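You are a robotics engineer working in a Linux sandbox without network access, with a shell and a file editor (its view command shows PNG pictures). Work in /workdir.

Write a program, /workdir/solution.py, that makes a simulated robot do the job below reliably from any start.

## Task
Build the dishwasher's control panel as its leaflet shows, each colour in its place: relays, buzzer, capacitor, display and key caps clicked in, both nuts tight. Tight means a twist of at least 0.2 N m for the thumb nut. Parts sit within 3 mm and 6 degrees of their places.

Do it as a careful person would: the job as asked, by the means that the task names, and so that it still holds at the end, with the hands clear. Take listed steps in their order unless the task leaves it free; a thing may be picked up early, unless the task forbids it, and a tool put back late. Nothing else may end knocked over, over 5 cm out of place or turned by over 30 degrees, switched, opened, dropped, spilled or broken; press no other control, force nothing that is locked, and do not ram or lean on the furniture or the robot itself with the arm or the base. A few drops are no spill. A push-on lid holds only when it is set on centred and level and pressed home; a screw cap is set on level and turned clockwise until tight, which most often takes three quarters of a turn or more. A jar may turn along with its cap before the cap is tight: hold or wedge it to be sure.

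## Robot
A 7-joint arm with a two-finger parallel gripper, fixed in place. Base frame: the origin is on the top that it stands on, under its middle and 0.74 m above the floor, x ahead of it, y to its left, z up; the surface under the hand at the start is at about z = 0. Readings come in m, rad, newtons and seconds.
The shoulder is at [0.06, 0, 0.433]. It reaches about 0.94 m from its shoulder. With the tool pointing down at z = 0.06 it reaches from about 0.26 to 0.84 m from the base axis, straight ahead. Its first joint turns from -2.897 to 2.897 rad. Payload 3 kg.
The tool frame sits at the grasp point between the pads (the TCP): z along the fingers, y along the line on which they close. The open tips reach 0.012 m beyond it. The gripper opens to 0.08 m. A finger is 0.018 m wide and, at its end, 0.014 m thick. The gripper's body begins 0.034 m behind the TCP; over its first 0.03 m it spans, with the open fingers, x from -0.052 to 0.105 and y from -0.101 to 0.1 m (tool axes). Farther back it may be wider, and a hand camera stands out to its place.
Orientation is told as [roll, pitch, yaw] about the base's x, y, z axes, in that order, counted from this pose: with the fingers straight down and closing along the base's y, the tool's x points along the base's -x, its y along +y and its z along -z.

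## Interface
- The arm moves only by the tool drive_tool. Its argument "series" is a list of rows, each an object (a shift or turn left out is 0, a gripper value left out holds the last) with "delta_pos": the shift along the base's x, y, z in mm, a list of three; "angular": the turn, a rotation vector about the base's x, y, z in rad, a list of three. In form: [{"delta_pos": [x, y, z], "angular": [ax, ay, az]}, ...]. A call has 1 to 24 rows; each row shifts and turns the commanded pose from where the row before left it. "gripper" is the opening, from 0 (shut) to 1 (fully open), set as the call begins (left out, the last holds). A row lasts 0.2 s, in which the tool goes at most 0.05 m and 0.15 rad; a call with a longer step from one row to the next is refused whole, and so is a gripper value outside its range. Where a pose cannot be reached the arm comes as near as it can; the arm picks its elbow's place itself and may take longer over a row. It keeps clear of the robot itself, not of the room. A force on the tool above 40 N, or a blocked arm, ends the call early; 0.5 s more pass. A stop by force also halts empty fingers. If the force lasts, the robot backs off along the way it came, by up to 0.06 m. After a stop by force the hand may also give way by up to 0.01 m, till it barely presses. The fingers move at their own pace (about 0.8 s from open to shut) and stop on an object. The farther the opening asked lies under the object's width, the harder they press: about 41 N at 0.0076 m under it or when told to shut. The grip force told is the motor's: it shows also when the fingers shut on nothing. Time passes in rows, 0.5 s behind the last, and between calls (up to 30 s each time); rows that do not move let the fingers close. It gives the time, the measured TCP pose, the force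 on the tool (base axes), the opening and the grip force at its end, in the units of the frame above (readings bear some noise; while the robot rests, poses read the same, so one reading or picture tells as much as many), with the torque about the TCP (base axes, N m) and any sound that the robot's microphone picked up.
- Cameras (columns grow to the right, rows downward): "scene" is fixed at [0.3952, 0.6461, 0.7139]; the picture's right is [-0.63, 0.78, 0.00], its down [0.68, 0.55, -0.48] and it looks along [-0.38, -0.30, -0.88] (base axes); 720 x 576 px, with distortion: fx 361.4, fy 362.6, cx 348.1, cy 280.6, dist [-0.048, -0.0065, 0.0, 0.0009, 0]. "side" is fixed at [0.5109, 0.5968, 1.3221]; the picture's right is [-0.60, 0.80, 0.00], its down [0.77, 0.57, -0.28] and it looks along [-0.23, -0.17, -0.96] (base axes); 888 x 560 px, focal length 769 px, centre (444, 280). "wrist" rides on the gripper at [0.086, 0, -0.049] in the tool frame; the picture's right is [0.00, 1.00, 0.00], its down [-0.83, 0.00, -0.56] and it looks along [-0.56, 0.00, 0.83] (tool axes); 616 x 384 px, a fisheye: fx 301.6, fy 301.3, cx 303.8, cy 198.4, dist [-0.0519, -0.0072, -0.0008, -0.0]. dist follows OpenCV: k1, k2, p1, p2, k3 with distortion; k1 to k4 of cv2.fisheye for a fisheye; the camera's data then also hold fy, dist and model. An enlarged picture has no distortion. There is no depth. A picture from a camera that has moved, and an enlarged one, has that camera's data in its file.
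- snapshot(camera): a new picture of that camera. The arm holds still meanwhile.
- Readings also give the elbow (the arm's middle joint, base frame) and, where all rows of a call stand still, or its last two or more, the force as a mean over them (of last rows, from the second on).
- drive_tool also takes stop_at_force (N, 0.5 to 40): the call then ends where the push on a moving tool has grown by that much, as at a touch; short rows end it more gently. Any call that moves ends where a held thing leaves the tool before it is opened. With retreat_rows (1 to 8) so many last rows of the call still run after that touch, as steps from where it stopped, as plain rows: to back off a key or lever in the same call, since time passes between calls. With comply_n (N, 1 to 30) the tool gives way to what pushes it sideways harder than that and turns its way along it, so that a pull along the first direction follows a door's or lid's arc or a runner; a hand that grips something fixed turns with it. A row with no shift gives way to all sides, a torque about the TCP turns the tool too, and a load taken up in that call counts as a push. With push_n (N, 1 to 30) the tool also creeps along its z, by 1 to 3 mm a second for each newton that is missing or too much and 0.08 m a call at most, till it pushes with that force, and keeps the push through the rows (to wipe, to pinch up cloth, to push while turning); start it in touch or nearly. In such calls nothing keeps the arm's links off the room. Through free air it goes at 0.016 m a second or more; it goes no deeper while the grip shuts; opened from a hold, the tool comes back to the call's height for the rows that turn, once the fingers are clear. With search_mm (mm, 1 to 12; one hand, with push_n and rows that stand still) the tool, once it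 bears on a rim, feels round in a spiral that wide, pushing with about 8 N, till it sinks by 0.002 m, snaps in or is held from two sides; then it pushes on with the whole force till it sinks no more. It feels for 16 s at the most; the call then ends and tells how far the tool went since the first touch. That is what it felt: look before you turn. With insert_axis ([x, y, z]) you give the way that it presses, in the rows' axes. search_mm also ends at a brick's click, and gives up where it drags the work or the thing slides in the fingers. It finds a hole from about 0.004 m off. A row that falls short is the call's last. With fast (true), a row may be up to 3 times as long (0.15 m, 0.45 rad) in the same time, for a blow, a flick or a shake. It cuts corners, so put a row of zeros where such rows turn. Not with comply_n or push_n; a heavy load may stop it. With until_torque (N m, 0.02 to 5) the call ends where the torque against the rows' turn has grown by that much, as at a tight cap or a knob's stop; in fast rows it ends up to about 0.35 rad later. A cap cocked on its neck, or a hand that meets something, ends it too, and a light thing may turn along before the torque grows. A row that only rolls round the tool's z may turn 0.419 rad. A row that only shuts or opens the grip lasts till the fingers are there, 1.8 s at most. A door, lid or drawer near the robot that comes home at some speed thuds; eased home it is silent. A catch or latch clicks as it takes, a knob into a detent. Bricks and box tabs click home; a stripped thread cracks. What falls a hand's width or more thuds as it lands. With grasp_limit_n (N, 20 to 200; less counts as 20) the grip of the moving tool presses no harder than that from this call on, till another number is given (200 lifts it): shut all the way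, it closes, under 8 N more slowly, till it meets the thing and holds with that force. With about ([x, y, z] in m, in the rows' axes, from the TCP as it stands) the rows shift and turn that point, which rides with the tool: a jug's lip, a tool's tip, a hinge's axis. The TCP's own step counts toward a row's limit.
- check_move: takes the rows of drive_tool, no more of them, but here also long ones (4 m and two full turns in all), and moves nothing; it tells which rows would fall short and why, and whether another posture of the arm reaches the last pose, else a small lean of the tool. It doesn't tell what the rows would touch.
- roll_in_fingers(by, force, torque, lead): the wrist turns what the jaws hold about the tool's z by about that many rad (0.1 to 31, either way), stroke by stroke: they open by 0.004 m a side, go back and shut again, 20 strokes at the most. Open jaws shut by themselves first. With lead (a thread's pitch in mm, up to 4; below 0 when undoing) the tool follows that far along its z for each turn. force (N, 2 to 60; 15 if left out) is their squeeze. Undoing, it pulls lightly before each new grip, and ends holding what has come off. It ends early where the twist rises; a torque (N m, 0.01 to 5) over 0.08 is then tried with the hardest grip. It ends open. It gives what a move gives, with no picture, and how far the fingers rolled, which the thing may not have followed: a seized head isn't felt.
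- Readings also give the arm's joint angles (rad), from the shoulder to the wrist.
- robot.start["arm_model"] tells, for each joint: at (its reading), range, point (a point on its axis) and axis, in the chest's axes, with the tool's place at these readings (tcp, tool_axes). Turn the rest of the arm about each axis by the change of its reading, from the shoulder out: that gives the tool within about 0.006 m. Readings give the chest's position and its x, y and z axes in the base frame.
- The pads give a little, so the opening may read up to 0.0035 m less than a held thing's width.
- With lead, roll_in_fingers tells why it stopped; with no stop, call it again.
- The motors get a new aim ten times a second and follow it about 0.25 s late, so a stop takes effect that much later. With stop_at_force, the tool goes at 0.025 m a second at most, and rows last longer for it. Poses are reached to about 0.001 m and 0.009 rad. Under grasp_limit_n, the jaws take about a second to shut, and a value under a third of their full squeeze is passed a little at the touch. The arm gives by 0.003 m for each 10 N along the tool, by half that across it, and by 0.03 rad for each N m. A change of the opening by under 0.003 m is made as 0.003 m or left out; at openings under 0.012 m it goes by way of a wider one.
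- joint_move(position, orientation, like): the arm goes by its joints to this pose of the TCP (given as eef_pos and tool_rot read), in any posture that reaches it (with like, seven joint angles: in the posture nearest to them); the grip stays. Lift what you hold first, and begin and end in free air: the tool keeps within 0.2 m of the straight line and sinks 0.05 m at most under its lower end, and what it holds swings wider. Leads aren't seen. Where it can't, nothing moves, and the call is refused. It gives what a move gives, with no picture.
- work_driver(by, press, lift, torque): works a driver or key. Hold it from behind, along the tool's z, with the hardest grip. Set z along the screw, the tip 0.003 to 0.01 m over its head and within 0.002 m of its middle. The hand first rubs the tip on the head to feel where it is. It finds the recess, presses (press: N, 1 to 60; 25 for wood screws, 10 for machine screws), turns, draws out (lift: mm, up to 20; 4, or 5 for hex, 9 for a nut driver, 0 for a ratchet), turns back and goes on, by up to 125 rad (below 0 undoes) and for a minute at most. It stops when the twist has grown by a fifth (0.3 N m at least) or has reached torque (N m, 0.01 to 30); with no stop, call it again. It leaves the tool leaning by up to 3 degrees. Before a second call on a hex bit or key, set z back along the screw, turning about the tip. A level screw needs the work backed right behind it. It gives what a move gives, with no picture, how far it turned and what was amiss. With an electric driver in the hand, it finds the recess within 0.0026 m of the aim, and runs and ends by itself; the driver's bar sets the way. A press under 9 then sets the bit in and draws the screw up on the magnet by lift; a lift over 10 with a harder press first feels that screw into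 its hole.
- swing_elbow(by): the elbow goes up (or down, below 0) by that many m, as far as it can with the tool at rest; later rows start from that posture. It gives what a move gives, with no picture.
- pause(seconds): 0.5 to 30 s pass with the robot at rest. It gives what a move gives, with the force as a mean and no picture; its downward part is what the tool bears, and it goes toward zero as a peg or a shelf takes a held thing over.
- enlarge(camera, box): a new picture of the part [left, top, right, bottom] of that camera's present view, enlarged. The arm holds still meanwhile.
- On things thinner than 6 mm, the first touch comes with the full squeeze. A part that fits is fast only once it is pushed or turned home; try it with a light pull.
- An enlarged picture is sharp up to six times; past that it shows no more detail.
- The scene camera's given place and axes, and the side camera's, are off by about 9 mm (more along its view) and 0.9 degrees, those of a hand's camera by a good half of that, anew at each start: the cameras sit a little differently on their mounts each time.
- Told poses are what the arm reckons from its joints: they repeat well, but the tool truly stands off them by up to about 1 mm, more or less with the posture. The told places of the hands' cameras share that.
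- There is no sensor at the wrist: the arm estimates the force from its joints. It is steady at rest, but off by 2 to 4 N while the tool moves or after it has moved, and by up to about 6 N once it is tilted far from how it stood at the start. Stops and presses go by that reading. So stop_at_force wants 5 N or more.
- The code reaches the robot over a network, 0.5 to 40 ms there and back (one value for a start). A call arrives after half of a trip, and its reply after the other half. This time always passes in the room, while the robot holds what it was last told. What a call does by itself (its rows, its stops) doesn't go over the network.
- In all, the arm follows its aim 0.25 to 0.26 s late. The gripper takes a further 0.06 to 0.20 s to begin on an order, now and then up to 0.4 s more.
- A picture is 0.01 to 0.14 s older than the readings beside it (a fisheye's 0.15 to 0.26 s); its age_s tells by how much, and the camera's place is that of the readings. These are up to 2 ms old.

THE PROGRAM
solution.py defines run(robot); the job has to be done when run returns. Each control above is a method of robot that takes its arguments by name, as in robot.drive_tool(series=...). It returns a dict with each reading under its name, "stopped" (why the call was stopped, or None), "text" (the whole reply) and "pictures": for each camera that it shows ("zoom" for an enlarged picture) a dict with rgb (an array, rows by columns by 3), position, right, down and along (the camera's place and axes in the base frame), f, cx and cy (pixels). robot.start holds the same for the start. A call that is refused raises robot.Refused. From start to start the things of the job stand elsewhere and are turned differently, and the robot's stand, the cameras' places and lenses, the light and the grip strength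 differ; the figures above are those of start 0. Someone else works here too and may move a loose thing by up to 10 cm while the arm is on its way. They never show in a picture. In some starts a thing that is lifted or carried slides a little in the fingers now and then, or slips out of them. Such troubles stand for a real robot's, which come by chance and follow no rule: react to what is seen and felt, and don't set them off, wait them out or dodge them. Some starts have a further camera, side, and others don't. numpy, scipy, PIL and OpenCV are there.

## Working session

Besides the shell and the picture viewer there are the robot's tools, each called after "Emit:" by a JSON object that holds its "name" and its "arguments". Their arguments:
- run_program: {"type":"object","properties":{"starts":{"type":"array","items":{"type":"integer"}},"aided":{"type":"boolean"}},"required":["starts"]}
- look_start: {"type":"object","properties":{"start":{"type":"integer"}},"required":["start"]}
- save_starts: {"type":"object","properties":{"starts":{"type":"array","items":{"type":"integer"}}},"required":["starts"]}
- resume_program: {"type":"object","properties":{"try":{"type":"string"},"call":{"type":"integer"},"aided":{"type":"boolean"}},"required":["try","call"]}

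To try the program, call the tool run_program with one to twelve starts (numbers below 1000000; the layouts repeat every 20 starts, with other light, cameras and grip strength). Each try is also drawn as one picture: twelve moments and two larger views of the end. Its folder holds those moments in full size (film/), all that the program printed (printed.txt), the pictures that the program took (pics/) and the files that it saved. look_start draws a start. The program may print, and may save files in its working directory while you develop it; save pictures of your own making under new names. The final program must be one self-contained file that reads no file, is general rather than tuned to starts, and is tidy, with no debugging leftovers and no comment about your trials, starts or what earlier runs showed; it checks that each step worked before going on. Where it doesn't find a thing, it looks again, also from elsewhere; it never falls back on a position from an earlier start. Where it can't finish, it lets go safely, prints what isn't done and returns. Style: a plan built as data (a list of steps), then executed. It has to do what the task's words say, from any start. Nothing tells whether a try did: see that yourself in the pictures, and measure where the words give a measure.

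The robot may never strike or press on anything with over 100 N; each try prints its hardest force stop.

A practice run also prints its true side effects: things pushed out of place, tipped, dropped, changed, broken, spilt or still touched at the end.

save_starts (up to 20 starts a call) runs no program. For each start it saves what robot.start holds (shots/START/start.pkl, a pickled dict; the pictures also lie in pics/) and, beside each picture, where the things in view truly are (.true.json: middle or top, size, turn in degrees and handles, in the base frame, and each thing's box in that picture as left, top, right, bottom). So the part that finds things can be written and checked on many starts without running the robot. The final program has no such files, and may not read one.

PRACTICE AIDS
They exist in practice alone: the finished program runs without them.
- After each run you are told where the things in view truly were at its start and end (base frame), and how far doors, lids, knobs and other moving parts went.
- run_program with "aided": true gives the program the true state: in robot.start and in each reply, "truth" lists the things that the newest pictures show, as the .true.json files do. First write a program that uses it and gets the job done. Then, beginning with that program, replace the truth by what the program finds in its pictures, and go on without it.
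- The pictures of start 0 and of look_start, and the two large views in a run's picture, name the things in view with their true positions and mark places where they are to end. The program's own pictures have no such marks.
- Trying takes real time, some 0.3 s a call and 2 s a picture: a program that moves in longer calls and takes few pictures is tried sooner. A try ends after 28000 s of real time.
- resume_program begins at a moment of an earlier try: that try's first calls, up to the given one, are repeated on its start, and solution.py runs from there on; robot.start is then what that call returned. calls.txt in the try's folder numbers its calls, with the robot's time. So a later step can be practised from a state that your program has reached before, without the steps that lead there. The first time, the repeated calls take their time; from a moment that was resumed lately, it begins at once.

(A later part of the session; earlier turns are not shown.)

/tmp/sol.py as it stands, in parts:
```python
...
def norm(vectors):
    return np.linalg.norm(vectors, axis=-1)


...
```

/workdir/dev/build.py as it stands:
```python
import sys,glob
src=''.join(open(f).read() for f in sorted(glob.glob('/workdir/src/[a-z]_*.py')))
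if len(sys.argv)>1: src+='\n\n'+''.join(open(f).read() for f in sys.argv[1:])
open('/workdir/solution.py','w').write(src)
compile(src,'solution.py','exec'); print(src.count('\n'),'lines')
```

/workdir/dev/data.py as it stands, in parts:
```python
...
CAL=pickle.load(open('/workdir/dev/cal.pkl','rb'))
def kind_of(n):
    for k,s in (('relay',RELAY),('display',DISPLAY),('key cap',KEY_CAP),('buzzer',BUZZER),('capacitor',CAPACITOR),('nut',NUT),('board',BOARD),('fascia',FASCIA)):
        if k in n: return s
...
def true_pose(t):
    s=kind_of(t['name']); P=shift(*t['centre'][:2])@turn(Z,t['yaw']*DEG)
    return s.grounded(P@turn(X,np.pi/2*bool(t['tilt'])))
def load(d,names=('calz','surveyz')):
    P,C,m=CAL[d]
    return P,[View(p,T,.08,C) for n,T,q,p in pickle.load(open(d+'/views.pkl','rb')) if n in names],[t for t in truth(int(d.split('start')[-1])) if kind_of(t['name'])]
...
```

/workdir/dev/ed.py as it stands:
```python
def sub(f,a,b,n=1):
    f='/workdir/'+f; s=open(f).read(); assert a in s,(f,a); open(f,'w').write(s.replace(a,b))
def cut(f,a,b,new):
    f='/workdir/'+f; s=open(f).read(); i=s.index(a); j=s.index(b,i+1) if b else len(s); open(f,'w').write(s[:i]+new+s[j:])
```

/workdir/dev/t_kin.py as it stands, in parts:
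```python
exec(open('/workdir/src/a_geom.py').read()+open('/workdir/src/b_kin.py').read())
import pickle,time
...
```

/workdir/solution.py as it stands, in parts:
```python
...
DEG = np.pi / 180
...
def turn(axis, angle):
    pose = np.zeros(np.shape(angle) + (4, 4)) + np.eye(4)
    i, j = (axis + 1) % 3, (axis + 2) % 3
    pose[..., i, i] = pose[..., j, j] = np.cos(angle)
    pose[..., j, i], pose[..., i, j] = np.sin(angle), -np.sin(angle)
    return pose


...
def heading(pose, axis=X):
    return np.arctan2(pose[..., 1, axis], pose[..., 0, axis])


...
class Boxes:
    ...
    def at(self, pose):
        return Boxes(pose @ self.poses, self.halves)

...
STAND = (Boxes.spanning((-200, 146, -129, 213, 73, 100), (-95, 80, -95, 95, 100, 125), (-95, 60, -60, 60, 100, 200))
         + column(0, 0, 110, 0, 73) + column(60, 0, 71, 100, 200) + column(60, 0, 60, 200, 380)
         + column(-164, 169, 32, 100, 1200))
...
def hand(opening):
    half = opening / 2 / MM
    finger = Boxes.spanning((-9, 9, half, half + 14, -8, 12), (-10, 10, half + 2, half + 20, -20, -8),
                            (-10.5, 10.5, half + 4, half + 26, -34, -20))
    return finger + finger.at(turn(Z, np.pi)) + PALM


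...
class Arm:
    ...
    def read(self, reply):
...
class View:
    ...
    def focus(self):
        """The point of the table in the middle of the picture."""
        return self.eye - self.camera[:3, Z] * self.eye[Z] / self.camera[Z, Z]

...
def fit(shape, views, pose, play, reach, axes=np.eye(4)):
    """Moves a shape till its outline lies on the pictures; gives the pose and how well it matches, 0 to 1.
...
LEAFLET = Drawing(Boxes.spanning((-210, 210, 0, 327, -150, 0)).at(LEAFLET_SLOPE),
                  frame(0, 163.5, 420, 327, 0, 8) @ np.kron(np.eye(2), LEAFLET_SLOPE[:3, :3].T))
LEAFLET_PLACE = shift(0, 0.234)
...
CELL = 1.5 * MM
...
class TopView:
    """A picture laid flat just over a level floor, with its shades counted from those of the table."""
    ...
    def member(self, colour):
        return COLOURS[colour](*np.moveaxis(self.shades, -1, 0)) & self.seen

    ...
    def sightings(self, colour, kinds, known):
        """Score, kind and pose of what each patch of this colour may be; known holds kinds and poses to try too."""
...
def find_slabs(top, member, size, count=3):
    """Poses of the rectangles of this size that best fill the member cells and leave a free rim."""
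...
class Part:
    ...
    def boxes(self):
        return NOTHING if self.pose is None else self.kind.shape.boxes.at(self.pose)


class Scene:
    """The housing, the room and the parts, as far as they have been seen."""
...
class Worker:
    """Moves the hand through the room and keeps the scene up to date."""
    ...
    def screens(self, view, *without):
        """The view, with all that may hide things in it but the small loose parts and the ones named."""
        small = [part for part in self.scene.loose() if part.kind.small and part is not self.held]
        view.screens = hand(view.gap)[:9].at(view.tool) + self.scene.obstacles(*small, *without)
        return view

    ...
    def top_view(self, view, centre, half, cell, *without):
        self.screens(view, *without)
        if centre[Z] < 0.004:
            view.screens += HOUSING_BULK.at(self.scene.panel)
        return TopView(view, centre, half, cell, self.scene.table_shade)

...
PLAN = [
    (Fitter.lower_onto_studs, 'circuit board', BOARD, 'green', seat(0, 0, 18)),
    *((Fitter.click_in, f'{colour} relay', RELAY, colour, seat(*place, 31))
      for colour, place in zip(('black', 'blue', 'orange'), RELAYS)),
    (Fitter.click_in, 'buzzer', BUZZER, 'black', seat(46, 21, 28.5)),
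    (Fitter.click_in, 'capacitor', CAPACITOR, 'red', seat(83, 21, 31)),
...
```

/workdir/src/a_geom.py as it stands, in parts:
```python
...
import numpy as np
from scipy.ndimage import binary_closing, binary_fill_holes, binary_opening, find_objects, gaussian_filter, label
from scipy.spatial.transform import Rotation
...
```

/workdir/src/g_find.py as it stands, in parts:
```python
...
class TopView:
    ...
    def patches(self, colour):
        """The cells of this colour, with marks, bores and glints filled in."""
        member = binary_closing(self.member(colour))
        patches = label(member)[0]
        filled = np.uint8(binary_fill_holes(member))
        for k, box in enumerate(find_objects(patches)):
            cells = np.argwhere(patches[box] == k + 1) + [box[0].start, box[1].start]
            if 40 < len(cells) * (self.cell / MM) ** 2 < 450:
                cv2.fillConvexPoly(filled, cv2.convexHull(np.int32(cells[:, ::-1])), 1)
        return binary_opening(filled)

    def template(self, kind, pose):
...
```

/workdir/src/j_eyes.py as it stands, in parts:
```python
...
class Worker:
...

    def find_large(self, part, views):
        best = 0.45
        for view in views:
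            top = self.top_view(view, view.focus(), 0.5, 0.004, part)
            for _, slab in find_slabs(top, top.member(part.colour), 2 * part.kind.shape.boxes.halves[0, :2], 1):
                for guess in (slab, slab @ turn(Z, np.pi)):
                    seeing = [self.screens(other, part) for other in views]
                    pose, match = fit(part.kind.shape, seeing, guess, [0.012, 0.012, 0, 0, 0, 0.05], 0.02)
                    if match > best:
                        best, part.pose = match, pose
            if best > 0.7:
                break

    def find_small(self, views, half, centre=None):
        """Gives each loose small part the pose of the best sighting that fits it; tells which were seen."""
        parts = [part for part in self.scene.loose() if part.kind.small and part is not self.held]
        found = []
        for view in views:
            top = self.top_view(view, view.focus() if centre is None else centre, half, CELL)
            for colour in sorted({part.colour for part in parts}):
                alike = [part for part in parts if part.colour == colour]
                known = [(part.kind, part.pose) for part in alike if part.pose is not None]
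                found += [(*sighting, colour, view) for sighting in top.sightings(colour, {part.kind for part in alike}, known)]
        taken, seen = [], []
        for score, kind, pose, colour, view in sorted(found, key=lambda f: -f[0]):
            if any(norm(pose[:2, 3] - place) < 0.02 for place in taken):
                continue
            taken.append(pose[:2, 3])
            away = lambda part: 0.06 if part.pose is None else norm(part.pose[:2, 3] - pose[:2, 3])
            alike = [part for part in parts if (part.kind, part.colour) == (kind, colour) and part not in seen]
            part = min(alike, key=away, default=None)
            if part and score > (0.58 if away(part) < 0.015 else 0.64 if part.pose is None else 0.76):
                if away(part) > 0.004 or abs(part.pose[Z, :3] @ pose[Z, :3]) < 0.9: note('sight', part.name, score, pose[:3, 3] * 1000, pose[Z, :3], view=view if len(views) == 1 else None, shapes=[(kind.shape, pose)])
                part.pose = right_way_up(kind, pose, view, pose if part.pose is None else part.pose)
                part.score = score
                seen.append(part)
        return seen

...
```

```bash
cd /workdir && cat > dev/t10.py <<'E'
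exec(open('/workdir/solution.py').read()+open('/workdir/dev/data.py').read())
def note(*a,**k): pass
for d in list(CAL)[:4]:
    P,V,T=load(d,('surveyz','calz','scan')); t0=time.time()
    w=Worker.__new__(Worker); w.held=None; w.scene=sc=Scene([Part(*s[1:]) for s in PLAN]); sc.panel=P
    for v in V: v.screens=hand(.08)[:9].at(v.tool)+STAND
    S=load(d,('surveyz',))[1]
    sc.leaflet,m=fit(LEAFLET,S,P@LEAFLET_PLACE,[.02,.02,0,0,0,.01],.04,P)
    sc.table_shade=np.median([TopView(v,v.focus(),.2,.004).table for v in S],0)
    for part in sc.parts:
        if part.kind.small: continue
        tp=true_pose([t for t in T if kind_of(t['name']) is part.kind][0])
        print(d[-8:],part.name,len(V),tp[:3,3],heading(tp)/DEG, 'true match',fit(part.kind.shape,[w.screens(o,part) for o in V],tp,[.002,.002,0,0,0,.01],.003)[1])
        for view in V:
            top=w.top_view(view,view.focus(),.5,.004,part)
            for s,slab in find_slabs(top,top.member(part.colour),2*part.kind.shape.boxes.halves[0,:2],1):
                print('   ',round(s,2),slab[:3,3],heading(slab)/DEG,[round(fit(part.kind.shape,[w.screens(o,part) for o in V],g,[.012,.012,0,0,0,.05],.02)[1],2) for g in (slab,slab@turn(Z,np.pi))])
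E
export OMP_NUM_THREADS=1 OPENBLAS_NUM_THREADS=1; python3 dev/t10.py
```

```text
3_start1 circuit board 10 [0.36 0.1  0.  ] -124.0 true match 0.3250959496829619
    0.71 [0.36 0.1  0.  ] 57.0 [0.14, 0.33]
    0.65 [0.36 0.1  0.  ] 57.0 [0.13, 0.33]
    0.59 [0.36 0.1  0.  ] 57.0 [0.15, 0.35]
    0.44 [0.36 0.09 0.  ] 54.0 [0.14, 0.34]
    0.37 [0.36 0.1  0.  ] 57.0 [0.13, 0.35]
    0.46 [0.36 0.09 0.  ] 57.0 [0.13, 0.33]
    0.52 [0.36 0.09 0.  ] 57.0 [0.15, 0.33]
3_start1 fascia 10 [-0.1  -0.33  0.  ] -150.0 true match 0.5152813977575312
    0.39 [0.14 0.49 0.  ] 135.0 [0.14, 0.1]
    0.41 [-0.11 -0.33  0.  ] 29.999999999999996 [0.15, 0.51]
    0.49 [-0.1  -0.32  0.  ] 29.999999999999996 [0.13, 0.51]
    0.32 [-0.08 -0.22  0.  ] 119.99999999999999 [0.13, 0.1]
    0.33 [-0.   -0.35  0.  ] 114.0 [0.08, 0.09]
    0.44 [-0.11 -0.33  0.  ] 26.999999999999996 [0.15, 0.51]
_start17 circuit board 10 [0.28 0.01 0.  ] 136.0 true match 0.3612731337316515
    0.54 [0.27 0.01 0.  ] 135.0 [0.36, 0.14]
    0.66 [0.28 0.01 0.  ] 135.0 [0.36, 0.15]
    0.58 [0.27 0.01 0.  ] 135.0 [0.35, 0.14]
    0.53 [ 0.27 -0.    0.  ] 135.0 [0.36, 0.16]
    0.41 [0.27 0.01 0.  ] 135.0 [0.36, 0.15]
    0.51 [0.27 0.01 0.  ] 135.0 [0.36, 0.16]
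_start17 fascia 10 [-0.2  -0.37  0.  ] -159.0 true match 0.5114588697283031
    0.56 [-0.21 -0.38  0.  ] 21.0 [0.17, 0.51]
    0.41 [-0.21 -0.38  0.  ] 24.0 [0.17, 0.51]
    0.49 [-0.21 -0.37  0.  ] 21.0 [0.16, 0.51]
    0.35 [-0.21 -0.36  0.  ] 12.0 [0.12, 0.51]
_start10 circuit board 10 [0.23 0.01 0.  ] -90.0 true match 0.3740797749848109
    0.64 [ 0.23 -0.    0.  ] 90.0 [0.12, 0.37]
    0.64 [0.23 0.   0.  ] 90.0 [0.15, 0.37]
    0.58 [0.22 0.   0.  ] 90.0 [0.13, 0.37]
    0.5 [0.23 0.   0.  ] 90.0 [0.15, 0.37]
    0.36 [0.23 0.   0.  ] 90.0 [0.13, 0.37]
    0.34 [ 0.23 -0.    0.  ] 90.0 [0.13, 0.37]
    0.5 [ 0.23 -0.    0.  ] 90.0 [0.11, 0.37]
    0.41 [0.23 0.   0.  ] 90.0 [0.11, 0.37]
    0.49 [0.23 0.   0.  ] 90.0 [0.13, 0.37]
_start10 fascia 10 [ 0.12 -0.64  0.  ] -69.0 true match 0.33385072132170174
    0.39 [ 0.11 -0.64  0.  ] 114.0 [0.13, 0.34]
    0.48 [ 0.12 -0.64  0.  ] 111.0 [0.11, 0.34]
    0.49 [ 0.12 -0.64  0.  ] 111.0 [0.12, 0.33]
_start14 circuit board 10 [0.3  0.17 0.  ] -129.0 true match 0.32367340063755967
    0.67 [0.3  0.17 0.  ] 51.0 [0.12, 0.32]
    0.57 [0.3  0.17 0.  ] 51.0 [0.12, 0.32]
    0.4 [0.3  0.17 0.  ] 51.0 [0.11, 0.32]
_start14 fascia 10 [-0.05 -0.29  0.  ] -118.00000000000001 true match 0.4801010067817894
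    0.51 [0.23 0.55 0.  ] 12.0 [0.06, 0.06]
    0.49 [-0.05 -0.29  0.  ] 63.0 [0.14, 0.48]
    0.52 [-0.05 -0.28  0.  ] 59.99999999999999 [0.18, 0.48]
    0.34 [0.17 0.11 0.  ] 93.0 [0.09, 0.09]
    0.33 [-0.03 -0.31  0.  ] 63.0 [0.14, 0.48]
    0.35 [-0.03 -0.29  0.  ] 72.0 [0.11, 0.14]
    0.3 [-0.06 -0.28  0.  ] 59.99999999999999 [0.21, 0.48]
    0.41 [-0.06 -0.28  0.  ] 59.99999999999999 [0.21, 0.48]
    0.3 [-0.07 -0.27  0.  ] 51.0 [0.16, 0.15]
```

```bash
cd /workdir && PYTHONPATH=dev python3 - <<'E'
from ed import *
cut('src/j_eyes.py','    def find_large','    def find_small','''    def find_large(self, part, views):
        best, tried = 0.25, []
        for view in views:
            top = self.top_view(view, view.focus(), 0.5, 0.004, part)
            for _, slab in find_slabs(top, top.member(part.colour), 2 * part.kind.shape.boxes.halves[0, :2], 2):
                if all(norm(slab - other).max() > 0.03 for other in tried):
                    tried.append(slab)
                    for guess in (slab, slab @ turn(Z, np.pi)):
                        seeing = [self.screens(other, part) for other in views]
                        pose, match = fit(part.kind.shape, seeing, guess, [0.012, 0.012, 0, 0, 0, 0.05], 0.02)
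                        if match > best:
                            best, part.pose = match, pose
            if best > 0.3:
                break

''')
E
cat dev/ed.py; python3 dev/build.py; export OMP_NUM_THREADS=1 OPENBLAS_NUM_THREADS=1; python3 dev/t6.py
```

```text
def sub(f,a,b,n=1):
    f='/workdir/'+f; s=open(f).read(); assert a in s,(f,a); open(f,'w').write(s.replace(a,b))
def cut(f,a,b,new):
    f='/workdir/'+f; s=open(f).read(); i=s.index(a); j=s.index(b,i+1) if b else len(s); open(f,'w').write(s[:i]+new+s[j:])
1751 lines
3_start1 18.0s [0.69 0.83 0.84 0.9  0.93] ['MISS blue relay', 'WRONG white key cap 3']
_start17 13.8s [0.78 0.8  0.86 0.91 0.94] ['MISS blue relay', 'MISS white key cap']
_start10 14.2s [0.78 0.79 0.81 0.88 0.93] ['MISS blue relay', 'WRONG white key cap 2']
_start14 16.2s [0.67 0.79 0.85 0.89 0.91] ['MISS blue relay', 'MISS purple key cap']
_start15 18.9s [0.72 0.82 0.83 0.86 0.92] ['MISS blue relay', 'WRONG white key cap 3']
_start19 17.9s [0.72 0.81 0.82 0.87 0.92] ['MISS circuit board', 'WRONG black relay 223', 'MISS blue relay']
4_start5 21.3s [0.74 0.76 0.76 0.84 0.9 ] []
4_start7 13.1s [0.67 0.76 0.8  0.88 0.93] ['WRONG black relay 120', 'MISS blue relay', 'WRONG white key cap 2']
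```

```bash
cd /workdir && cat > dev/t11.py <<'E'
exec(open('/workdir/solution.py').read()+open('/workdir/dev/data.py').read())
def note(*a,**k): pass
import sys
for d in [list(CAL)[int(a)] for a in sys.argv[2:]]:
    P,V,T=load(d,('surveyz',)); t0=time.time()
    w=Worker.__new__(Worker); w.held=None; w.scene=sc=Scene([Part(*s[1:]) for s in PLAN]); sc.panel=P
    for v in V: v.screens=hand(.08)[:9].at(v.tool)+STAND
    sc.leaflet,m=fit(LEAFLET,V,P@LEAFLET_PLACE,[.02,.02,0,0,0,.01],.04,P)
    sc.table_shade=np.median([TopView(v,v.focus(),.2,.004).table for v in V],0)
    for p in sc.parts:
        if not p.kind.small: p.pose=true_pose([t for t in T if kind_of(t['name']) is p.kind][0])
    parts=[p for p in sc.parts if p.kind.small]
    found=[]
    KN={id(v):k for k,v in globals().items() if isinstance(v,Kind)}
    for i,view in enumerate(V):
        top=w.top_view(view,view.focus(),.33,CELL)
        for colour in sorted({p.colour for p in parts}):
            found+=[(*s,colour,i) for s in top.sightings(colour,{p.kind for p in parts if p.colour==colour},[])]
    for t in T:
        if any(n in t['name'] for n in sys.argv[1].split(',')):
            tp=true_pose(t); print(d[-8:],t['name'],tp[:3,3]*1000,tp[2,:3])
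            for s,k,p,c,i in sorted(found,key=lambda f:-f[0]):
                if norm(p[:2,3]-tp[:2,3])<.03: print('    %.2f'%s,KN[id(k)],c,i,(p-tp)[:3,3]*1000,p[2,:3])
E
export OMP_NUM_THREADS=1 OPENBLAS_NUM_THREADS=1; python3 dev/t11.py "blue,white,black" 0 5 7
```

```text
3_start1 black relay [ 296.  -231.    10.5] [0. 0. 1.]
    0.93 RELAY black 0 [0.43 1.66 0.09] [ 0. -0.  1.]
    0.89 RELAY black 2 [0.84 1.32 0.03] [-0. -0.  1.]
    0.89 RELAY black 1 [0.72 1.61 0.03] [ 0. -0.  1.]
    0.88 RELAY black 1 [ 0.82  1.55 -0.48] [-1.  0.  0.]
    0.86 RELAY black 0 [ 0.3   1.3  -0.49] [-1. -0.  0.]
    0.76 RELAY black 2 [ 1.33  1.48 -0.47] [-1. -0. -0.]
    0.73 RELAY black 2 [-1.95  0.03  3.57] [-0.  1. -0.]
    0.63 RELAY black 1 [1.53 3.65 3.49] [-0.  1. -0.]
    0.53 RELAY black 0 [1.52 5.07 3.49] [-0.  1.  0.]
3_start1 blue relay [ 520.  -204.    10.5] [0. 0. 1.]
    0.83 RELAY black 0 [-0.54  1.34  0.05] [0. 0. 1.]
    0.81 RELAY blue 0 [-0.54  1.29  0.03] [0. 0. 1.]
    0.80 RELAY black 0 [-0.31  1.08 -0.49] [-1.  0.  0.]
    0.78 RELAY blue 0 [-0.28  1.07 -0.5 ] [-1.  0.  0.]
    0.55 RELAY blue 0 [-0.28  4.29  3.44] [-0.  1.  0.]
    0.52 RELAY black 0 [-0.74  5.55  3.53] [-0.  1.  0.]
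    0.51 DISPLAY black 0 [9.06 4.96 1.49] [ 0. -0.  1.]
    0.44 DISPLAY black 0 [-10.21  15.4   14.4 ] [-1. -0. -0.]
    0.39 DISPLAY black 0 [-11.29  -1.43   0.44] [-0.  1.  0.]
3_start1 white key cap [ 173. -378.    8.] [0. 1. 0.]
    0.69 KEY_CAP white 2 [0.2  2.53 1.94] [-1. -0. -0.]
    0.68 KEY_CAP white 1 [ 0.03  1.56 -0.08] [0. 1. 0.]
    0.66 KEY_CAP white 2 [ 0.05  1.77 -0.07] [0. 1. 0.]
    0.64 KEY_CAP white 1 [-0.69  1.6   1.92] [-1.  0. -0.]
_start19 black relay [ 59.  551.   10.5] [0. 0. 1.]
    0.88 RELAY black 0 [-1.22 -0.27  0.05] [-0. -0.  1.]
    0.87 RELAY black 1 [-1.41 -0.08  0.02] [ 0. -0.  1.]
    0.83 RELAY black 1 [-1.63  0.37 -0.47] [-1. -0.  0.]
    0.78 RELAY black 0 [-1.53 -0.46 -0.5 ] [-1. -0.  0.]
    0.73 RELAY black 0 [-2.03 -0.78  3.53] [0. 1. 0.]
    0.62 BUZZER black 1 [-4.98 -5.8   0.51] [-0.  1. -0.]
    0.61 BUZZER black 1 [-4.35 -0.94 -2.45] [ 0. -0.  1.]
    0.57 RELAY black 1 [ 0.03 -3.72  3.54] [-0.  1. -0.]
_start19 blue relay [280.  589.   10.5] [0. 0. 1.]
    0.91 RELAY black 1 [-1.17 -0.15 -0.03] [-0.  0.  1.]
    0.90 RELAY black 0 [-0.13 -0.5  -0.07] [ 0. -0.  1.]
    0.88 RELAY black 1 [-1.04  0.12 -0.53] [-1.  0.  0.]
    0.85 RELAY blue 1 [-1.17 -0.24 -0.02] [-0.  0.  1.]
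    0.82 RELAY black 0 [ 0.25 -0.65 -0.56] [-1.  0.  0.]
    0.81 RELAY blue 0 [-0.03 -0.56 -0.07] [ 0. -0.  1.]
    0.80 RELAY blue 1 [-1.04  0.09 -0.52] [-1.  0.  0.]
    0.74 RELAY blue 0 [ 0.16 -0.77 -0.53] [-1.  0.  0.]
    0.68 RELAY blue 0 [-0.05 -1.29  3.51] [ 0.  1. -0.]
    0.55 DISPLAY black 0 [-6.78  0.31 14.46] [-1. -0. -0.]
    0.51 RELAY blue 1 [-2.34 -3.07  3.55] [-0.  1.  0.]
    0.49 k white 1 [ 0.74  4.22 -2.77] [0. 1. 0.]
    0.46 k white 1 [ 0.24  2.99 -0.74] [-1.  0.  0.]
_start19 white key cap [241. 284.   8.] [0. 1. 0.]
    0.72 k white 1 [-1.11  0.07 -0.1 ] [-0.  1.  0.]
    0.45 k white 2 [-3.78 -6.84  5.95] [0. 0. 1.]
    0.43 k white 2 [-4.65 -2.46  0.05] [-0.  1.  0.]
    0.38 k white 2 [-4.09 -3.5   2.08] [-1. -0.  0.]
4_start7 black relay [ 398.  -122.    10.5] [0. 0. 1.]
    0.89 RELAY black 1 [0.02 1.27 0.  ] [-0.  0.  1.]
    0.85 RELAY black 1 [ 0.23  1.32 -0.52] [-1.  0.  0.]
    0.84 RELAY black 0 [0.05 1.35 0.  ] [0. 0. 1.]
    0.75 RELAY black 0 [ 0.36  1.04 -0.48] [-1.  0.  0.]
    0.66 RELAY black 0 [-1.93  3.73  3.51] [ 0.  1. -0.]
    0.66 BUZZER black 0 [ 3.42 -4.42  0.56] [ 0.  1. -0.]
    0.50 RELAY black 1 [-1.15  0.36  3.55] [-0.  1. -0.]
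4_start7 blue relay [ 363.  -238.    10.5] [0. 0. 1.]
    0.91 RELAY black 2 [-0.27  1.   -0.03] [0. 0. 1.]
    0.88 RELAY black 1 [0.06 1.11 0.04] [0. 0. 1.]
    0.84 RELAY blue 2 [-0.29  1.04 -0.06] [0. 0. 1.]
    0.84 RELAY black 1 [ 0.14  1.08 -0.5 ] [-1.  0. -0.]
    0.82 RELAY blue 1 [0.12 1.11 0.02] [0. 0. 1.]
    0.81 RELAY black 2 [ 0.04  1.46 -0.49] [-1.  0.  0.]
    0.76 RELAY blue 1 [ 0.23  0.94 -0.54] [-1.  0. -0.]
    0.75 RELAY blue 2 [ 0.05  1.59 -0.56] [-1.  0.  0.]
    0.66 RELAY black 2 [-0.66  0.29  3.52] [-0.  1. -0.]
    0.65 RELAY blue 2 [-0.65  0.37  3.53] [-0.  1. -0.]
    0.56 RELAY black 1 [-0.2   3.31  3.48] [-0.  1. -0.]
    0.52 BUZZER black 0 [0.54 8.06 0.62] [-0.  1.  0.]
    0.49 BUZZER black 0 [ 3.51  5.07 -2.19] [-0. -0.  1.]
    0.48 RELAY blue 1 [-0.8   1.29  3.51] [ 0.  1. -0.]
4_start7 white key cap [ 451. -605.    8.] [0. 1. 0.]
    0.67 k white 2 [0.59 1.94 1.94] [-1. -0. -0.]
    0.64 k white 2 [ 0.95  0.94 -0.1 ] [-0.  1. -0.]
```

```bash
cd /workdir && PYTHONPATH=dev python3 - <<'E'
from ed import *
sub('src/g_find.py','''        return binary_opening(filled)
''','''        if colour in ('black', 'white'):
            vivid = binary_opening(self.member('blue') | self.member('purple'), iterations=2)
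            filled &= ~binary_dilation(vivid, iterations=3)
        return binary_opening(filled)
''')
sub('src/a_geom.py','import binary_closing, binary_fill_holes, binary_opening, find_objects, gaussian_filter, label','''import (binary_closing, binary_dilation, binary_fill_holes, binary_opening, find_objects,
                           gaussian_filter, label)''')
E
python3 dev/build.py; export OMP_NUM_THREADS=1 OPENBLAS_NUM_THREADS=1; python3 dev/t6.py
```

```text
1755 lines
3_start1 16.9s [0.69 0.81 0.83 0.89 0.93] ['WRONG white key cap 3']
_start17 13.2s [0.78 0.8  0.8  0.91 0.94] ['MISS white key cap']
_start10 13.1s [0.74 0.78 0.79 0.88 0.93] ['WRONG white key cap 2']
_start14 15.3s [0.67 0.79 0.85 0.89 0.91] ['MISS blue relay']
_start15 17.5s [0.72 0.81 0.82 0.84 0.92] ['WRONG white key cap 3']
_start19 17.3s [0.72 0.81 0.82 0.87 0.92] ['MISS circuit board']
4_start5 20.1s [0.74 0.76 0.76 0.84 0.9 ] []
4_start7 12.8s [0.67 0.76 0.8  0.88 0.93] ['WRONG white key cap 2']
```

```bash
cd /workdir && python3 dev/build.py dev/notes.py && cat dev/n.sh && ls -d runs/* 2>/dev/null | tail -3; ls
```

```text
1791 lines
#!/bin/bash
# usage: n.sh rundir cols size n1 n2 ...
d=$1; c=$2; s=$3; shift 3; f=""; for n in "$@"; do f="$f $d/$(printf n%03d.jpg $n)"; done
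python3 - $c $s $f <<'P'
import sys,cv2; sys.path.insert(0,'/workdir/dev'); from mv import tile
tile([cv2.imread(f)[:,:,::-1] for f in sys.argv[3:]],'/workdir/pics/m1.png',int(sys.argv[1]),int(sys.argv[2]))
P
runs/014_start7
runs/015_start19
runs/016_start6
dev
pics
runs
shots
solution.py
src
start0
```

Emit:
{"name": "run_program", "arguments": {"starts": [6]}}

```text
start 6: the program ran to its end; ended at 1094 s after 528 calls; force stops 3, the hardest at 67 N; side effects: yellow keycap is still touched; picture: runs/017_start6/film.png
truly, at the start (base frame, m): circuit board middle [0.046, 0.674, 0.012], turned 23.0 degrees; panel fascia middle [0.247, -0.007, 0.021], turned -74.0 degrees; black relay middle [0.495, 0.604, 0.011], turned 3.0 degrees; blue relay middle [0.36, 0.617, 0.011], turned -7.0 degrees; orange relay middle [0.213, 0.559, 0.011], turned 166.0 degrees; display module middle [0.068, 0.435, 0.012], turned 134.0 degrees; round buzzer middle [0.471, 0.695, 0.008], turned -62.0 degrees; brown capacitor middle [0.419, 0.557, 0.007], turned 174.0 degrees; red key cap middle [0.327, 0.369, 0.008], turned 29.0 degrees; white key cap middle [0.449, -0.023, 0.008], turned 45.0 degrees; yellow key cap middle [0.349, 0.228, 0.008], turned 32.0 degrees; purple key cap middle [0.435, 0.117, 0.008], turned 96.0 degrees; green key cap middle [0.374, 0.362, 0.008], turned 6.0 degrees; thumb nut middle [0.411, 0.184, 0.008], turned -168.0 degrees; thumb nut middle [0.363, 0.445, 0.008], turned -124.0 degrees
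truly, at the end (base frame, m): circuit board middle [0.242, 0.35, 0.03], turned -90.0 degrees; panel fascia middle [0.242, 0.35, 0.045], turned -90.0 degrees; white key cap middle [0.219, 0.342, 0.047], turned 90.0 degrees; yellow key cap middle [0.441, -0.032, 0.083], turned -119.0 degrees; purple key cap middle [0.435, 0.117, 0.008], turned 96.0 degrees; green key cap middle [0.374, 0.362, 0.008], turned 6.0 degrees; thumb nut middle [0.261, 0.232, 0.058], turned -33.0 degrees; thumb nut middle [0.239, 0.468, 0.062], turned -121.0 degrees; chipped impeller middle [0.203, -0.2, 0.011], turned -90.0 degrees; spare spray arm middle [0.283, -0.39, 0.104], turned -90.0 degrees; filter screen middle [0.283, -0.39, 0.083], turned -90.0 degrees; blue hub nut middle [0.283, -0.39, 0.125], turned -90.0 degrees; panel leaflet middle [0.572, 0.35, 0.133], turned -90.0 degrees
Trouble: joint_move was refused: it found no way there; nothing moved.
Trouble: joint_move was refused: it found no way there; nothing moved.
Trouble: joint_move was refused: it found no way there; nothing moved.
Trouble: joint_move was refused: it found no way there; nothing moved.
Trouble: joint_move was refused: it found no way there; nothing moved.
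Trouble: joint_move was refused: it found no way there; nothing moved.
Trouble: joint_move was refused: it found no way there; nothing moved.
Trouble: joint_move was refused: it found no way there; nothing moved.
Not mounted: yellow key cap, purple key cap, green key cap
```

```bash
cd /workdir && cut -c1-330 runs/017_start6/log.txt | grep -v ' sight ' | head -150
```

```text
c35  survey [243. 349.  -0.] -90.07 [ 1.1  7.1 -0.6]mm [-0.2 -0.3  0.1]deg [] 48s
c40 #2 refit circuit board 0.7203 [ 0.  0. -0.]mm [-0.   0.  -0.1]deg
c44  grip circuit board 0.0276 0.028 [0.3 0.1 0.1]mm [0.1 0.  0. ]deg
c52 #3 in hand circuit board 0.7357 [-0.8 -0.3  0.1]mm [ 0.2 -0.   0.1]deg
c52 #4 target circuit board 0 [0. 0. 0.]mm [0. 0. 0.]deg
c54  low  [-0.2  0.4 49.1]mm [-0.   0.2  0.1]deg
c55  down  [0.2 0.5 2.1]mm [-0.   0.2  0.1]deg [ 1.3 -0.5 -0.8]
c59 #5 seated circuit board 0.7103 [0.3 0.1 0.3]mm [0.1 0.2 0.3]deg
c66 #6 refit black relay 0.9281 [ 0.4 -0.2 -0.2]mm [-0.   0.   0.1]deg
c70  grip black relay 0.0191 0.02 [-0.6 -0.2 -0.2]mm [-0.2 -0.   0. ]deg
c78 #7 in hand black relay 0.8515 [-0.5 -0.9 -0.1]mm [ 0.  -0.4 -0.1]deg
c78 #8 target black relay 0.6836 [-0.  -0.4 -0.1]mm [-0.   0.  -0.1]deg
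c80  down 3.469e-18  [0.2 0.2 1. ]mm [-0.2 -0.2 -0.1]deg [1.8 0.6 1.8] False
c81  STOP drive_tool stopped in row 3: it sank and bears again, or is held from two sides; the comman [ 0.9 -0.4  1.4]
c81  feel ft_force: [0.9, -0.4, 1.4] | mean force: [0.67, 0.2, 9.05] | wrist_torque: [-0.02, 0.03, -0.15] | joints allow a turn about the tool's z of: [1.745, -5.411] | the tool went since the first touch: [0.0001, -0.0015, -0.0011] | heard: snap | stopped in row 3: it sank and bears again, or is held from two sides; the command
c81  down [ 0.6 -0.5 -0.1]mm [ 0.6 -0.3 -0. ]deg
c85 #9 seated black relay 0.8596 [-0.2 -0.5  1.4]mm [0.2 0.2 0. ]deg
c90 #10 refit blue relay 0.9928 [ 0.3 -0.8 -0.1]mm [ 0.  -0.  -0.1]deg
c94  grip blue relay 0.0269 0.028 [-0.1 -0.   0.3]mm [ 0.1  0.1 -0.1]deg
c101 #11 in hand blue relay 0.9488 [-0.7 -0.3 -0.1]mm [-0.1  0.2  0. ]deg
c101 #12 target blue relay 0.6046 [ 0.3 -0.2  0. ]mm [-0.   0.  -0.2]deg
c103  down 0  [-0.6  0.2  1.2]mm [ 0.  -0.1  0.2]deg [ 1.2 -0.6 -0.2] False
c104  STOP drive_tool stopped in row 3: it sank and bears again, or is held from two sides; the comman [ 1.2  1.8 -2.6]
c104  feel ft_force: [1.2, 1.8, -2.6] | mean force: [-0.15, -1.19, 8.42] | wrist_torque: [-0.02, 0.04, -0.15] | joints allow a turn about the tool's z of: [6.283, -0.873] | the tool went since the first touch: [0.0002, -0.0015, -0.001] | heard: snap | stopped in row 3: it sank and bears again, or is held from two sides; the comm
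c104  down [-0.2 -0.7 -0.6]mm [ 0.4  0.  -0. ]deg
c108 #13 seated blue relay 0.9336 [ 0.8 -0.8 -0.2]mm [ 0.1  0.  -0. ]deg
c116 #14 refit orange relay 0.8146 [-0.6 -0.5  0.3]mm [0.  0.  0.8]deg
c120  grip orange relay 0.0271 0.028 [ 0.2  0.4 -0.3]mm [-0.  -0.1  0.1]deg
c128 #15 in hand orange relay 0.9692 [-1.3 -0.  -0. ]mm [-0.   0.1  0. ]deg
c128 #16 target orange relay 0.5896 [ 0.6 -0.5  0.1]mm [-0.   0.  -0.1]deg
c130  down 0  [0.5 0.3 1.1]mm [ 0.2  0.1 -0. ]deg [ 0.  -0.4  0.8] False
c131  STOP drive_tool stopped in row 3: it sank and bears again, or is held from two sides; the comman [-0.2  2.2  2.4]
c131  feel ft_force: [-0.2, 2.2, 2.4] | mean force: [-1.11, 0.05, 9.88] | wrist_torque: [-0.55, -0.01, 0.04] | joints allow a turn about the tool's z of: [6.283, -0.873] | the tool went since the first touch: [-0.0002, -0.0009, -0.0011] | heard: snap | stopped in row 3: it sank and bears again, or is held from two sides; the com
c131  down [ 0.3 -0.7 -0.3]mm [ 0.4 -0.2 -0.2]deg
c135 #17 seated orange relay 0.9529 [ 0.7 -0.9  0. ]mm [  -0.1    0.1 -179.9]deg
c142 #18 refit buzzer 0.7578 [-0.1  0.5 -0.2]mm [0. 0. 0.]deg
c146  grip buzzer 0.02 0.02195 [0.  0.1 0.5]mm [-0.2  0.   0.1]deg
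c148  PRINT Trouble: joint_move was refused: it found no way there; nothing moved. 172s
c152 #19 in hand buzzer 0.9063 [-3.8 -0.   1.9]mm [-0.  -1.8  0. ]deg
c153  set down buzzer  [-0.1  0.2 -1.9]mm [-0.1  0.1 -0. ]deg 2
c160 #20 refit buzzer 0.872 [ 2.3  2.9 -0.8]mm [-0. -0.  0.]deg
c164  grip buzzer 0.0205 0.02195 [-0.5  0.3 -0.3]mm [0.1 0.1 0. ]deg
c171 #21 in hand buzzer 0.9347 [-2.1 -0.5  0.3]mm [ 0.  1. -0.]deg
c171 #22 target buzzer 0.6154 [-0.3 -0.7 -0.1]mm [ 0. -0.  0.]deg
c173  down 0 stopped in row 18: t [-0.   0.3  4. ]mm [ 0.2  0.  -0.2]deg [ 1.4  0.4 -0.5] False
c174  STOP drive_tool stopped in row 3: it sank and bears again, or is held from two sides; the comman [ 0.4 -9.6 27.3]
c174  feel ft_force: [0.4, -9.6, 27.3] | mean force: [1.27, -1.06, 8.11] | wrist_torque: [-0.18, -0.14, -0.04] | joints allow a turn about the tool's z of: [6.283, -0.524] | the tool went since the first touch: [0.0002, -0.002, -0.0052] | heard: snap | stopped in row 3: it sank and bears again, or is held from two sides; the com
c174  down [ 0.4 -1.5 -1.2]mm [-0.2 -0.2  0.2]deg
c178 #23 seated buzzer 0.8214 [-0.3 -0.8 -0.1]mm [ -0.    0.2 -29.7]deg
c185 #24 refit capacitor 0.8453 [-0.8  0.6 -0.2]mm [0.  0.  1.3]deg
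c189  grip capacitor 0.0122 0.014 [-0.1  0.3  0.5]mm [-0.1  0.  -0.1]deg
c196 #25 in hand capacitor 0.9796 [-0.2  0.3  0.4]mm [0.  4.8 0. ]deg
c197  set down capacitor stopped in row 18: t [-0.6 -0.1  1.6]mm [0.1 0.2 0. ]deg 8
c206 #27 refit capacitor 0.6332 [-2.4 -3.4  0. ]mm [-0. -0. -0.]deg
c210  grip capacitor 0.0129 0.01397 [ 0.2  0.1 -0.2]mm [-0.1 -0.1 -0. ]deg
c213  PRINT Trouble: joint_move was refused: it found no way there; nothing moved. 236s
c217 #28 in hand capacitor 0.8935 [ 1.   0.5 -1.1]mm [-0.   1.7  0. ]deg
c218  set down capacitor  [-0.2  0.9  1.1]mm [ 0.1 -0.2 -0.1]deg 2
c225 #29 refit capacitor 0.642 [-1.1 -1.  -0.1]mm [ 0. -0. -0.]deg
c229  grip capacitor 0.0129 0.01397 [0.1 0.7 0. ]mm [-0.1  0.2 -0. ]deg
c236 #30 in hand capacitor 0.8408 [ 1.1  0.2 -0.1]mm [-0.  -0.2  0. ]deg
c236 #31 target capacitor 0.6895 [-0.7 -1.   0.2]mm [-0.   0.  -0.1]deg
c238  down -3.469e-18  [0.3 0.4 1. ]mm [-0.1  0.  -0. ]deg [ 0.7 -0.3  0.1] False
c239  STOP drive_tool stopped in row 3: it sank and bears again, or is held from two sides; the comman [ 1.8  0.4 -1.6]
c239  feel ft_force: [1.8, 0.4, -1.6] | mean force: [0.46, -1.4, 10.36] | wrist_torque: [0.07, 0.14, 0.07] | joints allow a turn about the tool's z of: [4.363, -4.189] | the tool went since the first touch: [-0.0002, 0.0007, -0.0011] | heard: snap | stopped in row 3: it sank and bears again, or is held from two sides; the comman
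c239  down [ 0.4  1.3 -0.3]mm [-0.2 -0.4 -0. ]deg
c243 #32 seated capacitor 0.4949 [ 0.  -0.   0.8]mm [  0.2   0.  135.1]deg
c249 #33 refit display 0.8224 [-0.4  0.4 -0.5]mm [-0.  -0.   0.5]deg
c253  grip display 0.0212 0.022 [0.5 0.1 0.2]mm [-0.1 -0.1  0.1]deg
c258 #34 in hand display 0.7357 [-1.  -0.1 -0.7]mm [-0.1  0.4 -0.1]deg
c258 #35 target display 0.4933 [-1.1  1.   0.3]mm [-0.   0.  -0.1]deg
c260  down 0 stopped in row 18: t [-0.1  0.1  1.7]mm [ 0.1  0.1 -0.1]deg [ 1.6 -0.5  2. ] False
c261  STOP drive_tool stopped in row 3: it sank and bears again, or is held from two sides; the comman [ 0.1 -2.1  4.9]
c261  feel ft_force: [0.1, -2.1, 4.9] | mean force: [0.22, -0.1, 9.4] | wrist_torque: [0.05, 0.13, 0.01] | joints allow a turn about the tool's z of: [6.283, -1.047] | the tool went since the first touch: [-0.0002, -0.0014, -0.0011] | heard: snap | stopped in row 3: it sank and bears again, or is held from two sides; the command
c261  down [-0.1 -1.   0.2]mm [0.5 0.1 0.2]deg
c265 #36 seated display 0.743 [-0.1 -0.5  0. ]mm [-0.   0.  -0.1]deg
c271 #37 refit fascia 0.494 [ 0.1 -1.1 -0.2]mm [-0.  -0.   0.3]deg
c275  grip fascia 0.0154 0.015 [-0.1  0.   0.3]mm [0.2 0.  0.2]deg
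c282 #38 in hand fascia 0.5581 [-0.4  0.2  0.4]mm [-0.1 -0.2  0.1]deg
c282 #39 target fascia 0 [0. 0. 0.]mm [0. 0. 0.]deg
c284  low  [ 0.  -0.1 18.7]mm [ 0.3 -0.1  0.1]deg
c285  down  [-0.1  0.  -0.8]mm [ 0.2 -0.1  0.1]deg [-0.2  0.6 -0.2]
c289 #40 seated fascia 0.6181 [-0.6 -0.9 -0.1]mm [-0.2 -0.6  0.1]deg
c294 #42 refit left nut 0.8796 [2.  0.9 1. ]mm [-0.  0.  0.]deg
c298  grip left nut 0.0258 0.02654 [0.1 0.2 1.1]mm [-0.2  0.1  0.2]deg
c304 #43 in hand left nut 0.8351 [-0.6  0.4  1.4]mm [-0.  -4.4 -0. ]deg
c304 #44 target left nut 0.6233 [ 0.7  0.6 -0.5]mm [-0.  0.  0.]deg
c306  down stopped in row 9: th [0.7 0.5 8.3]mm [0.1 0.1 0.1]deg [2.4 0.3 1.1]
c307  STOP drive_tool stopped in row 3: it sank and bears again, or is held from two sides; the comman [ 1.9  0.  -1. ]
c307  feel ft_force: [1.9, 0.0, -1.0] | mean force: [2.25, 1.15, 6.63] | wrist_torque: [-0.02, 0.12, -0.08] | joints allow a turn about the tool's z of: [3.665, -3.491] | the tool went since the first touch: [0.0001, -0.0008, -0.0006] | stopped in row 3: it sank and bears again, or is held from two sides; the commanded pose is n
c307  down [ 0.9 -0.3  7.4]mm [ 0.8 -0.1 -0.8]deg
c308  roll ft_force: [0.8, -0.2, 0.1] | mean force: [0.71, -0.26, -0.05] | wrist_torque: [-0.05, -0.06, 0.15] | fingers rolled: 13.788 | strokes: 7 [-1.3  4.1  8.8]mm [ -6.6   9.7 156. ]deg
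c309  STOP roll_in_fingers the force on the tool passed its limit at 53 N (the readings are from after the  [ 1.  -2.3  3.3]
c309  roll ft_force: [1.0, -2.3, 3.3] | wrist_torque: [-0.3, 0.01, 0.15] | stops so far: 1, the hardest at 53 N | stopped: the force on the tool passed its limit at 53 N (the readings are from after the stop); the commanded pose is now the measured one | fingers rolled: 2.653 | strokes: 4 [-2.6  5.4  9.8]mm [  2.   -0.8 -17.4]de
c310  STOP roll_in_fingers the jaws are shut, and hold nothing [ 0.  -0.3 -0.3]
c310  roll ft_force: [0.0, -0.3, -0.3] | mean force: [0.05, -0.37, 0.02] | wrist_torque: [-0.23, -0.05, 0.13] | stops so far: 1, the hardest at 53 N | fingers rolled: 0.0 | strokes: 0 | stopped: the jaws are shut, and hold nothing [-2.7  4.9  9.9]mm [  1.9  -0.8 -17.1]deg
c313 #45 seated left nut 0.8324 [ 0.4 -1.5  4.1]mm [ 0.3 -0.4  0.2]deg
c318 #46 refit right nut 0.9656 [-0.5 -0.4  1.1]mm [ 0. -0.  0.]deg
c322  grip right nut 0.0255 0.02654 [0.3 0.2 0.3]mm [ 0.2 -0.1  0.1]deg
c328 #47 in hand right nut 0.8559 [-2.9  0.5  1.4]mm [-0.  -4.3  0. ]deg
c328 #48 target right nut 0.6069 [0.7 0.8 0.1]mm [-0.   0.   0.1]deg
c330  down stopped in row 10: t [ 0.7 -0.1  5.7]mm [-0.1  0.1 -0.1]deg [ 0.8 -0.7 -0.2]
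c331  STOP drive_tool stopped in row 3: it sank and bears again, or is held from two sides; the comman [-0.2  0.1 -0.3]
c331  feel ft_force: [-0.2, 0.1, -0.3] | mean force: [1.05, 0.17, 6.83] | wrist_torque: [0.1, -0.07, 0.1] | joints allow a turn about the tool's z of: [2.618, -4.363] | the tool went since the first touch: [0.0, 0.0, 0.0] | stops so far: 1, the hardest at 53 N | stopped in row 3: it sank and bears again, or is held from two side
c331  down [ 0.7 -0.   5.7]mm [ 0.3  0.2 -0.4]deg
c332  roll ft_force: [0.3, -0.2, 0.3] | mean force: [0.06, -0.15, 0.33] | wrist_torque: [-0.06, -0.08, -0.08] | stops so far: 1, the hardest at 53 N | fingers rolled: 17.977 | strokes: 7 [ 1.9 -0.7  3.9]mm [   9.3   -3.5 -130.3]deg
c333  roll ft_force: [1.9, -0.2, 0.1] | mean force: [1.87, -0.19, 0.08] | wrist_torque: [-0.04, 0.16, -0.06] | stops so far: 1, the hardest at 53 N | fingers rolled: 15.882 | strokes: 6 [ 2.3 -0.3  0.4]mm [  10.5   -3.2 -140.7]deg
c334  STOP roll_in_fingers the twist at the wrist rose to the torque asked for [ 0.7  0.3 -0.5]
c334  roll ft_force: [0.7, 0.3, -0.5] | mean force: [0.7, 0.48, -0.45] | wrist_torque: [-0.28, 0.03, 0.02] | stops so far: 1, the hardest at 53 N | fingers rolled: 7.54 | strokes: 5 | stopped: the twist at the wrist rose to the torque asked for [ 2.8 -0.6  0.4]mm [  1.5   0.  -36.9]deg
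c337 #49 seated right nut 0.7368 [ 0.8 -0.8 -0.3]mm [   0.5    0.2 -134.8]deg
c343 #50 refit red key cap 0.961 [-0.2  0.1 -0.5]mm [-0.  -0.   1.1]deg
c347  grip red key cap 0.0267 0.028 [-0.4  0.3  0.6]mm [-0.2 -0.2 -0.3]deg
c354 #51 in hand red key cap 0.9843 [-0.1  0.4 -0.6]mm [-0.   1.4  0. ]deg
c355  set down red key cap  [ 0.  -0.3 -0.2]mm [-0.  -0.2 -0.2]deg 1
c362 #52 refit red key cap 1.003 [ 1.8 -2.  -0.5]mm [ 0.   0.  -0.2]deg
c366  grip red key cap 0.0191 0.02 [ 0.4 -0.2  0.3]mm [ 0.1 -0.1  0.1]deg
c368  PRINT Trouble: joint_move was refused: it found no way there; nothing moved. 629s
c372 #53 in hand red key cap 0.9306 [-0.2 -0.7 -0.1]mm [-0.1 -0.5 -0. ]deg
c373  set down red key cap  [-0.6  0.4 -0.2]mm [0. 0. 0.]deg 0
c380 #54 refit red key cap 1.009 [ 0.6 -0.4 -0.5]mm [ 0.   0.  -0.4]deg
c384  grip red key cap 0.0189 0.02 [ 0.1 -0.  -0.2]mm [ 0.1 -0.1 -0. ]deg
c391 #55 in hand red key cap 0.9734 [ 1.2 -0.7 -0.6]mm [-0.  -0.1 -0. ]deg
c392  set down red key cap  [0.1 0.2 0.1]mm [ 0.1 -0.1  0.1]deg 13
c401 #56 refit red key cap 1.003 [ 1.3 -3.4 -0.5]mm [  84.6 -158.9   -0. ]deg
c407 #57 refit red key cap 0.9916 [ 0.5  0.4 -0. ]mm [ 0.  0. -0.]deg
c411  grip red key cap 0.0152 0.016 [ 0.3 -0.2  0.5]mm [-0. -0.  0.]deg
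c417 #58 in hand red key cap 0.9519 [0.4 0.1 0.1]mm [ 0.  -1.2  0. ]deg
c417 #59 target red key cap 0.586 [-0.2  0.2 -0.3]mm [ 0. -0. -0.]deg
c419  down 0.008 stopped in row 16: t [ 0.3 -0.2 17.3]mm [ 0.  -0.1  0. ]deg [ 1.3 -0.5 -0.5] False
c420  STOP drive_tool stopped in row 3: it sank and bears again, or is held from two sides; the comman [0.9 0.3 0.2]
c420  feel ft_force: [0.9, 0.3, 0.2] | mean force: [1.37, -1.59, 8.06] | wrist_torque: [0.02, -0.14, -0.06] | joints allow a turn about the tool's z of: [3.491, -4.189] | the tool went since the first touch: [-0.0007, 0.0012, -0.0135] | stops so far: 1, the hardest at 53 N | stopped in row 3: it sank and bears again, or is held 
c420  down [-0.3  1.4  3.8]mm [1.  0.4 0.6]deg
c426  touch  [ 0.1 -0.   1.1]mm [-0.   0.1  0.2]deg False
c427  press ft_force: [-1.0, -5.4, 28.4] | mean force: [-1.74, -6.0, 28.52] | wrist_torque: [-0.14, -0.06, 0.0] | joints allow a turn about the tool's z of: [6.283, -1.047] | stops so far: 1, the hardest at 53 N [0.6 0.9 1.1]mm [ 0.2 -0.   0.1]deg
c428  STOP drive_tool stopped in row 2: the force on the tool passed its limit at 67 N (the readings a [ 0.2 -0.4  1.9]
c430 #60 seated red key cap 0 [-1.1 -0.6 -0.7]mm [   0.9   -0.3 -179.9]deg
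c438 #61 refit white key cap 0 [0. 0. 0.]mm [0. 0. 0.]deg
c446 #63 refit white key cap 0.5915 [-1.1  1.2 -0.2]mm [ 0.   0.  -1.6]deg
c450  grip white key cap 0.0191 0.02 [-0.2  0.4  0.4]mm [-0.1 -0.  -0.1]deg
c457 #64 in hand white key cap 0.9448 [-0.5  0.4  1. ]mm [ 0.  -0.7  0. ]deg
c458  set down white key cap  [-0.1  0.2 -1.8]mm [-0.2  0.1 -0.1]deg 14
c466 #65 refit white key cap 0.7416 [-2.9  2.3 -0.2]mm [ 0.  -0.   0.3]deg
c470  grip white key cap 0.015 0.016 [-0.1 -0.4  0.6]mm [-0.1  0.1  0.3]deg
c476 #66 in hand white key cap 0.6798 [ 0.6  0.1 -1.2]mm [-0.  -0.6  0. ]deg
c476 #67 target white key cap 0.6151 [-0.4  0.4 -0.3]mm [ 0. -0. -0.]deg
c478  down 0.008  [-0.1 -0.   9. ]mm [0.2 0.  0.2]deg [ 2.6 -0.5  1.7] False
c484  touch stopped in row 16: t [0.4 0.5 1.6]mm [-0.1  0.  -0.1]deg True
c485  press ft_force: [-1.1, -5.5, 29.9] | mean force: [-0.94, -5.27, 28.18] | wrist_torque: [-0.41, -0.09, 0.07] | joints allow a turn about the tool's z of: [6.283, -1.047] | stops so far: 2, the hardest at 67 N [0.4 1.  1.1]mm [-0.  -0.1 -0.1]deg
c486  STOP drive_tool stopped in row 2: the force on the tool passed its limit at 66 N (the readings a [0.  0.1 2.2]
c488 #68 seated white key cap 0 [-1.3 -0.5 -0.6]mm [   0.9   -0.3 -179.9]deg
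```

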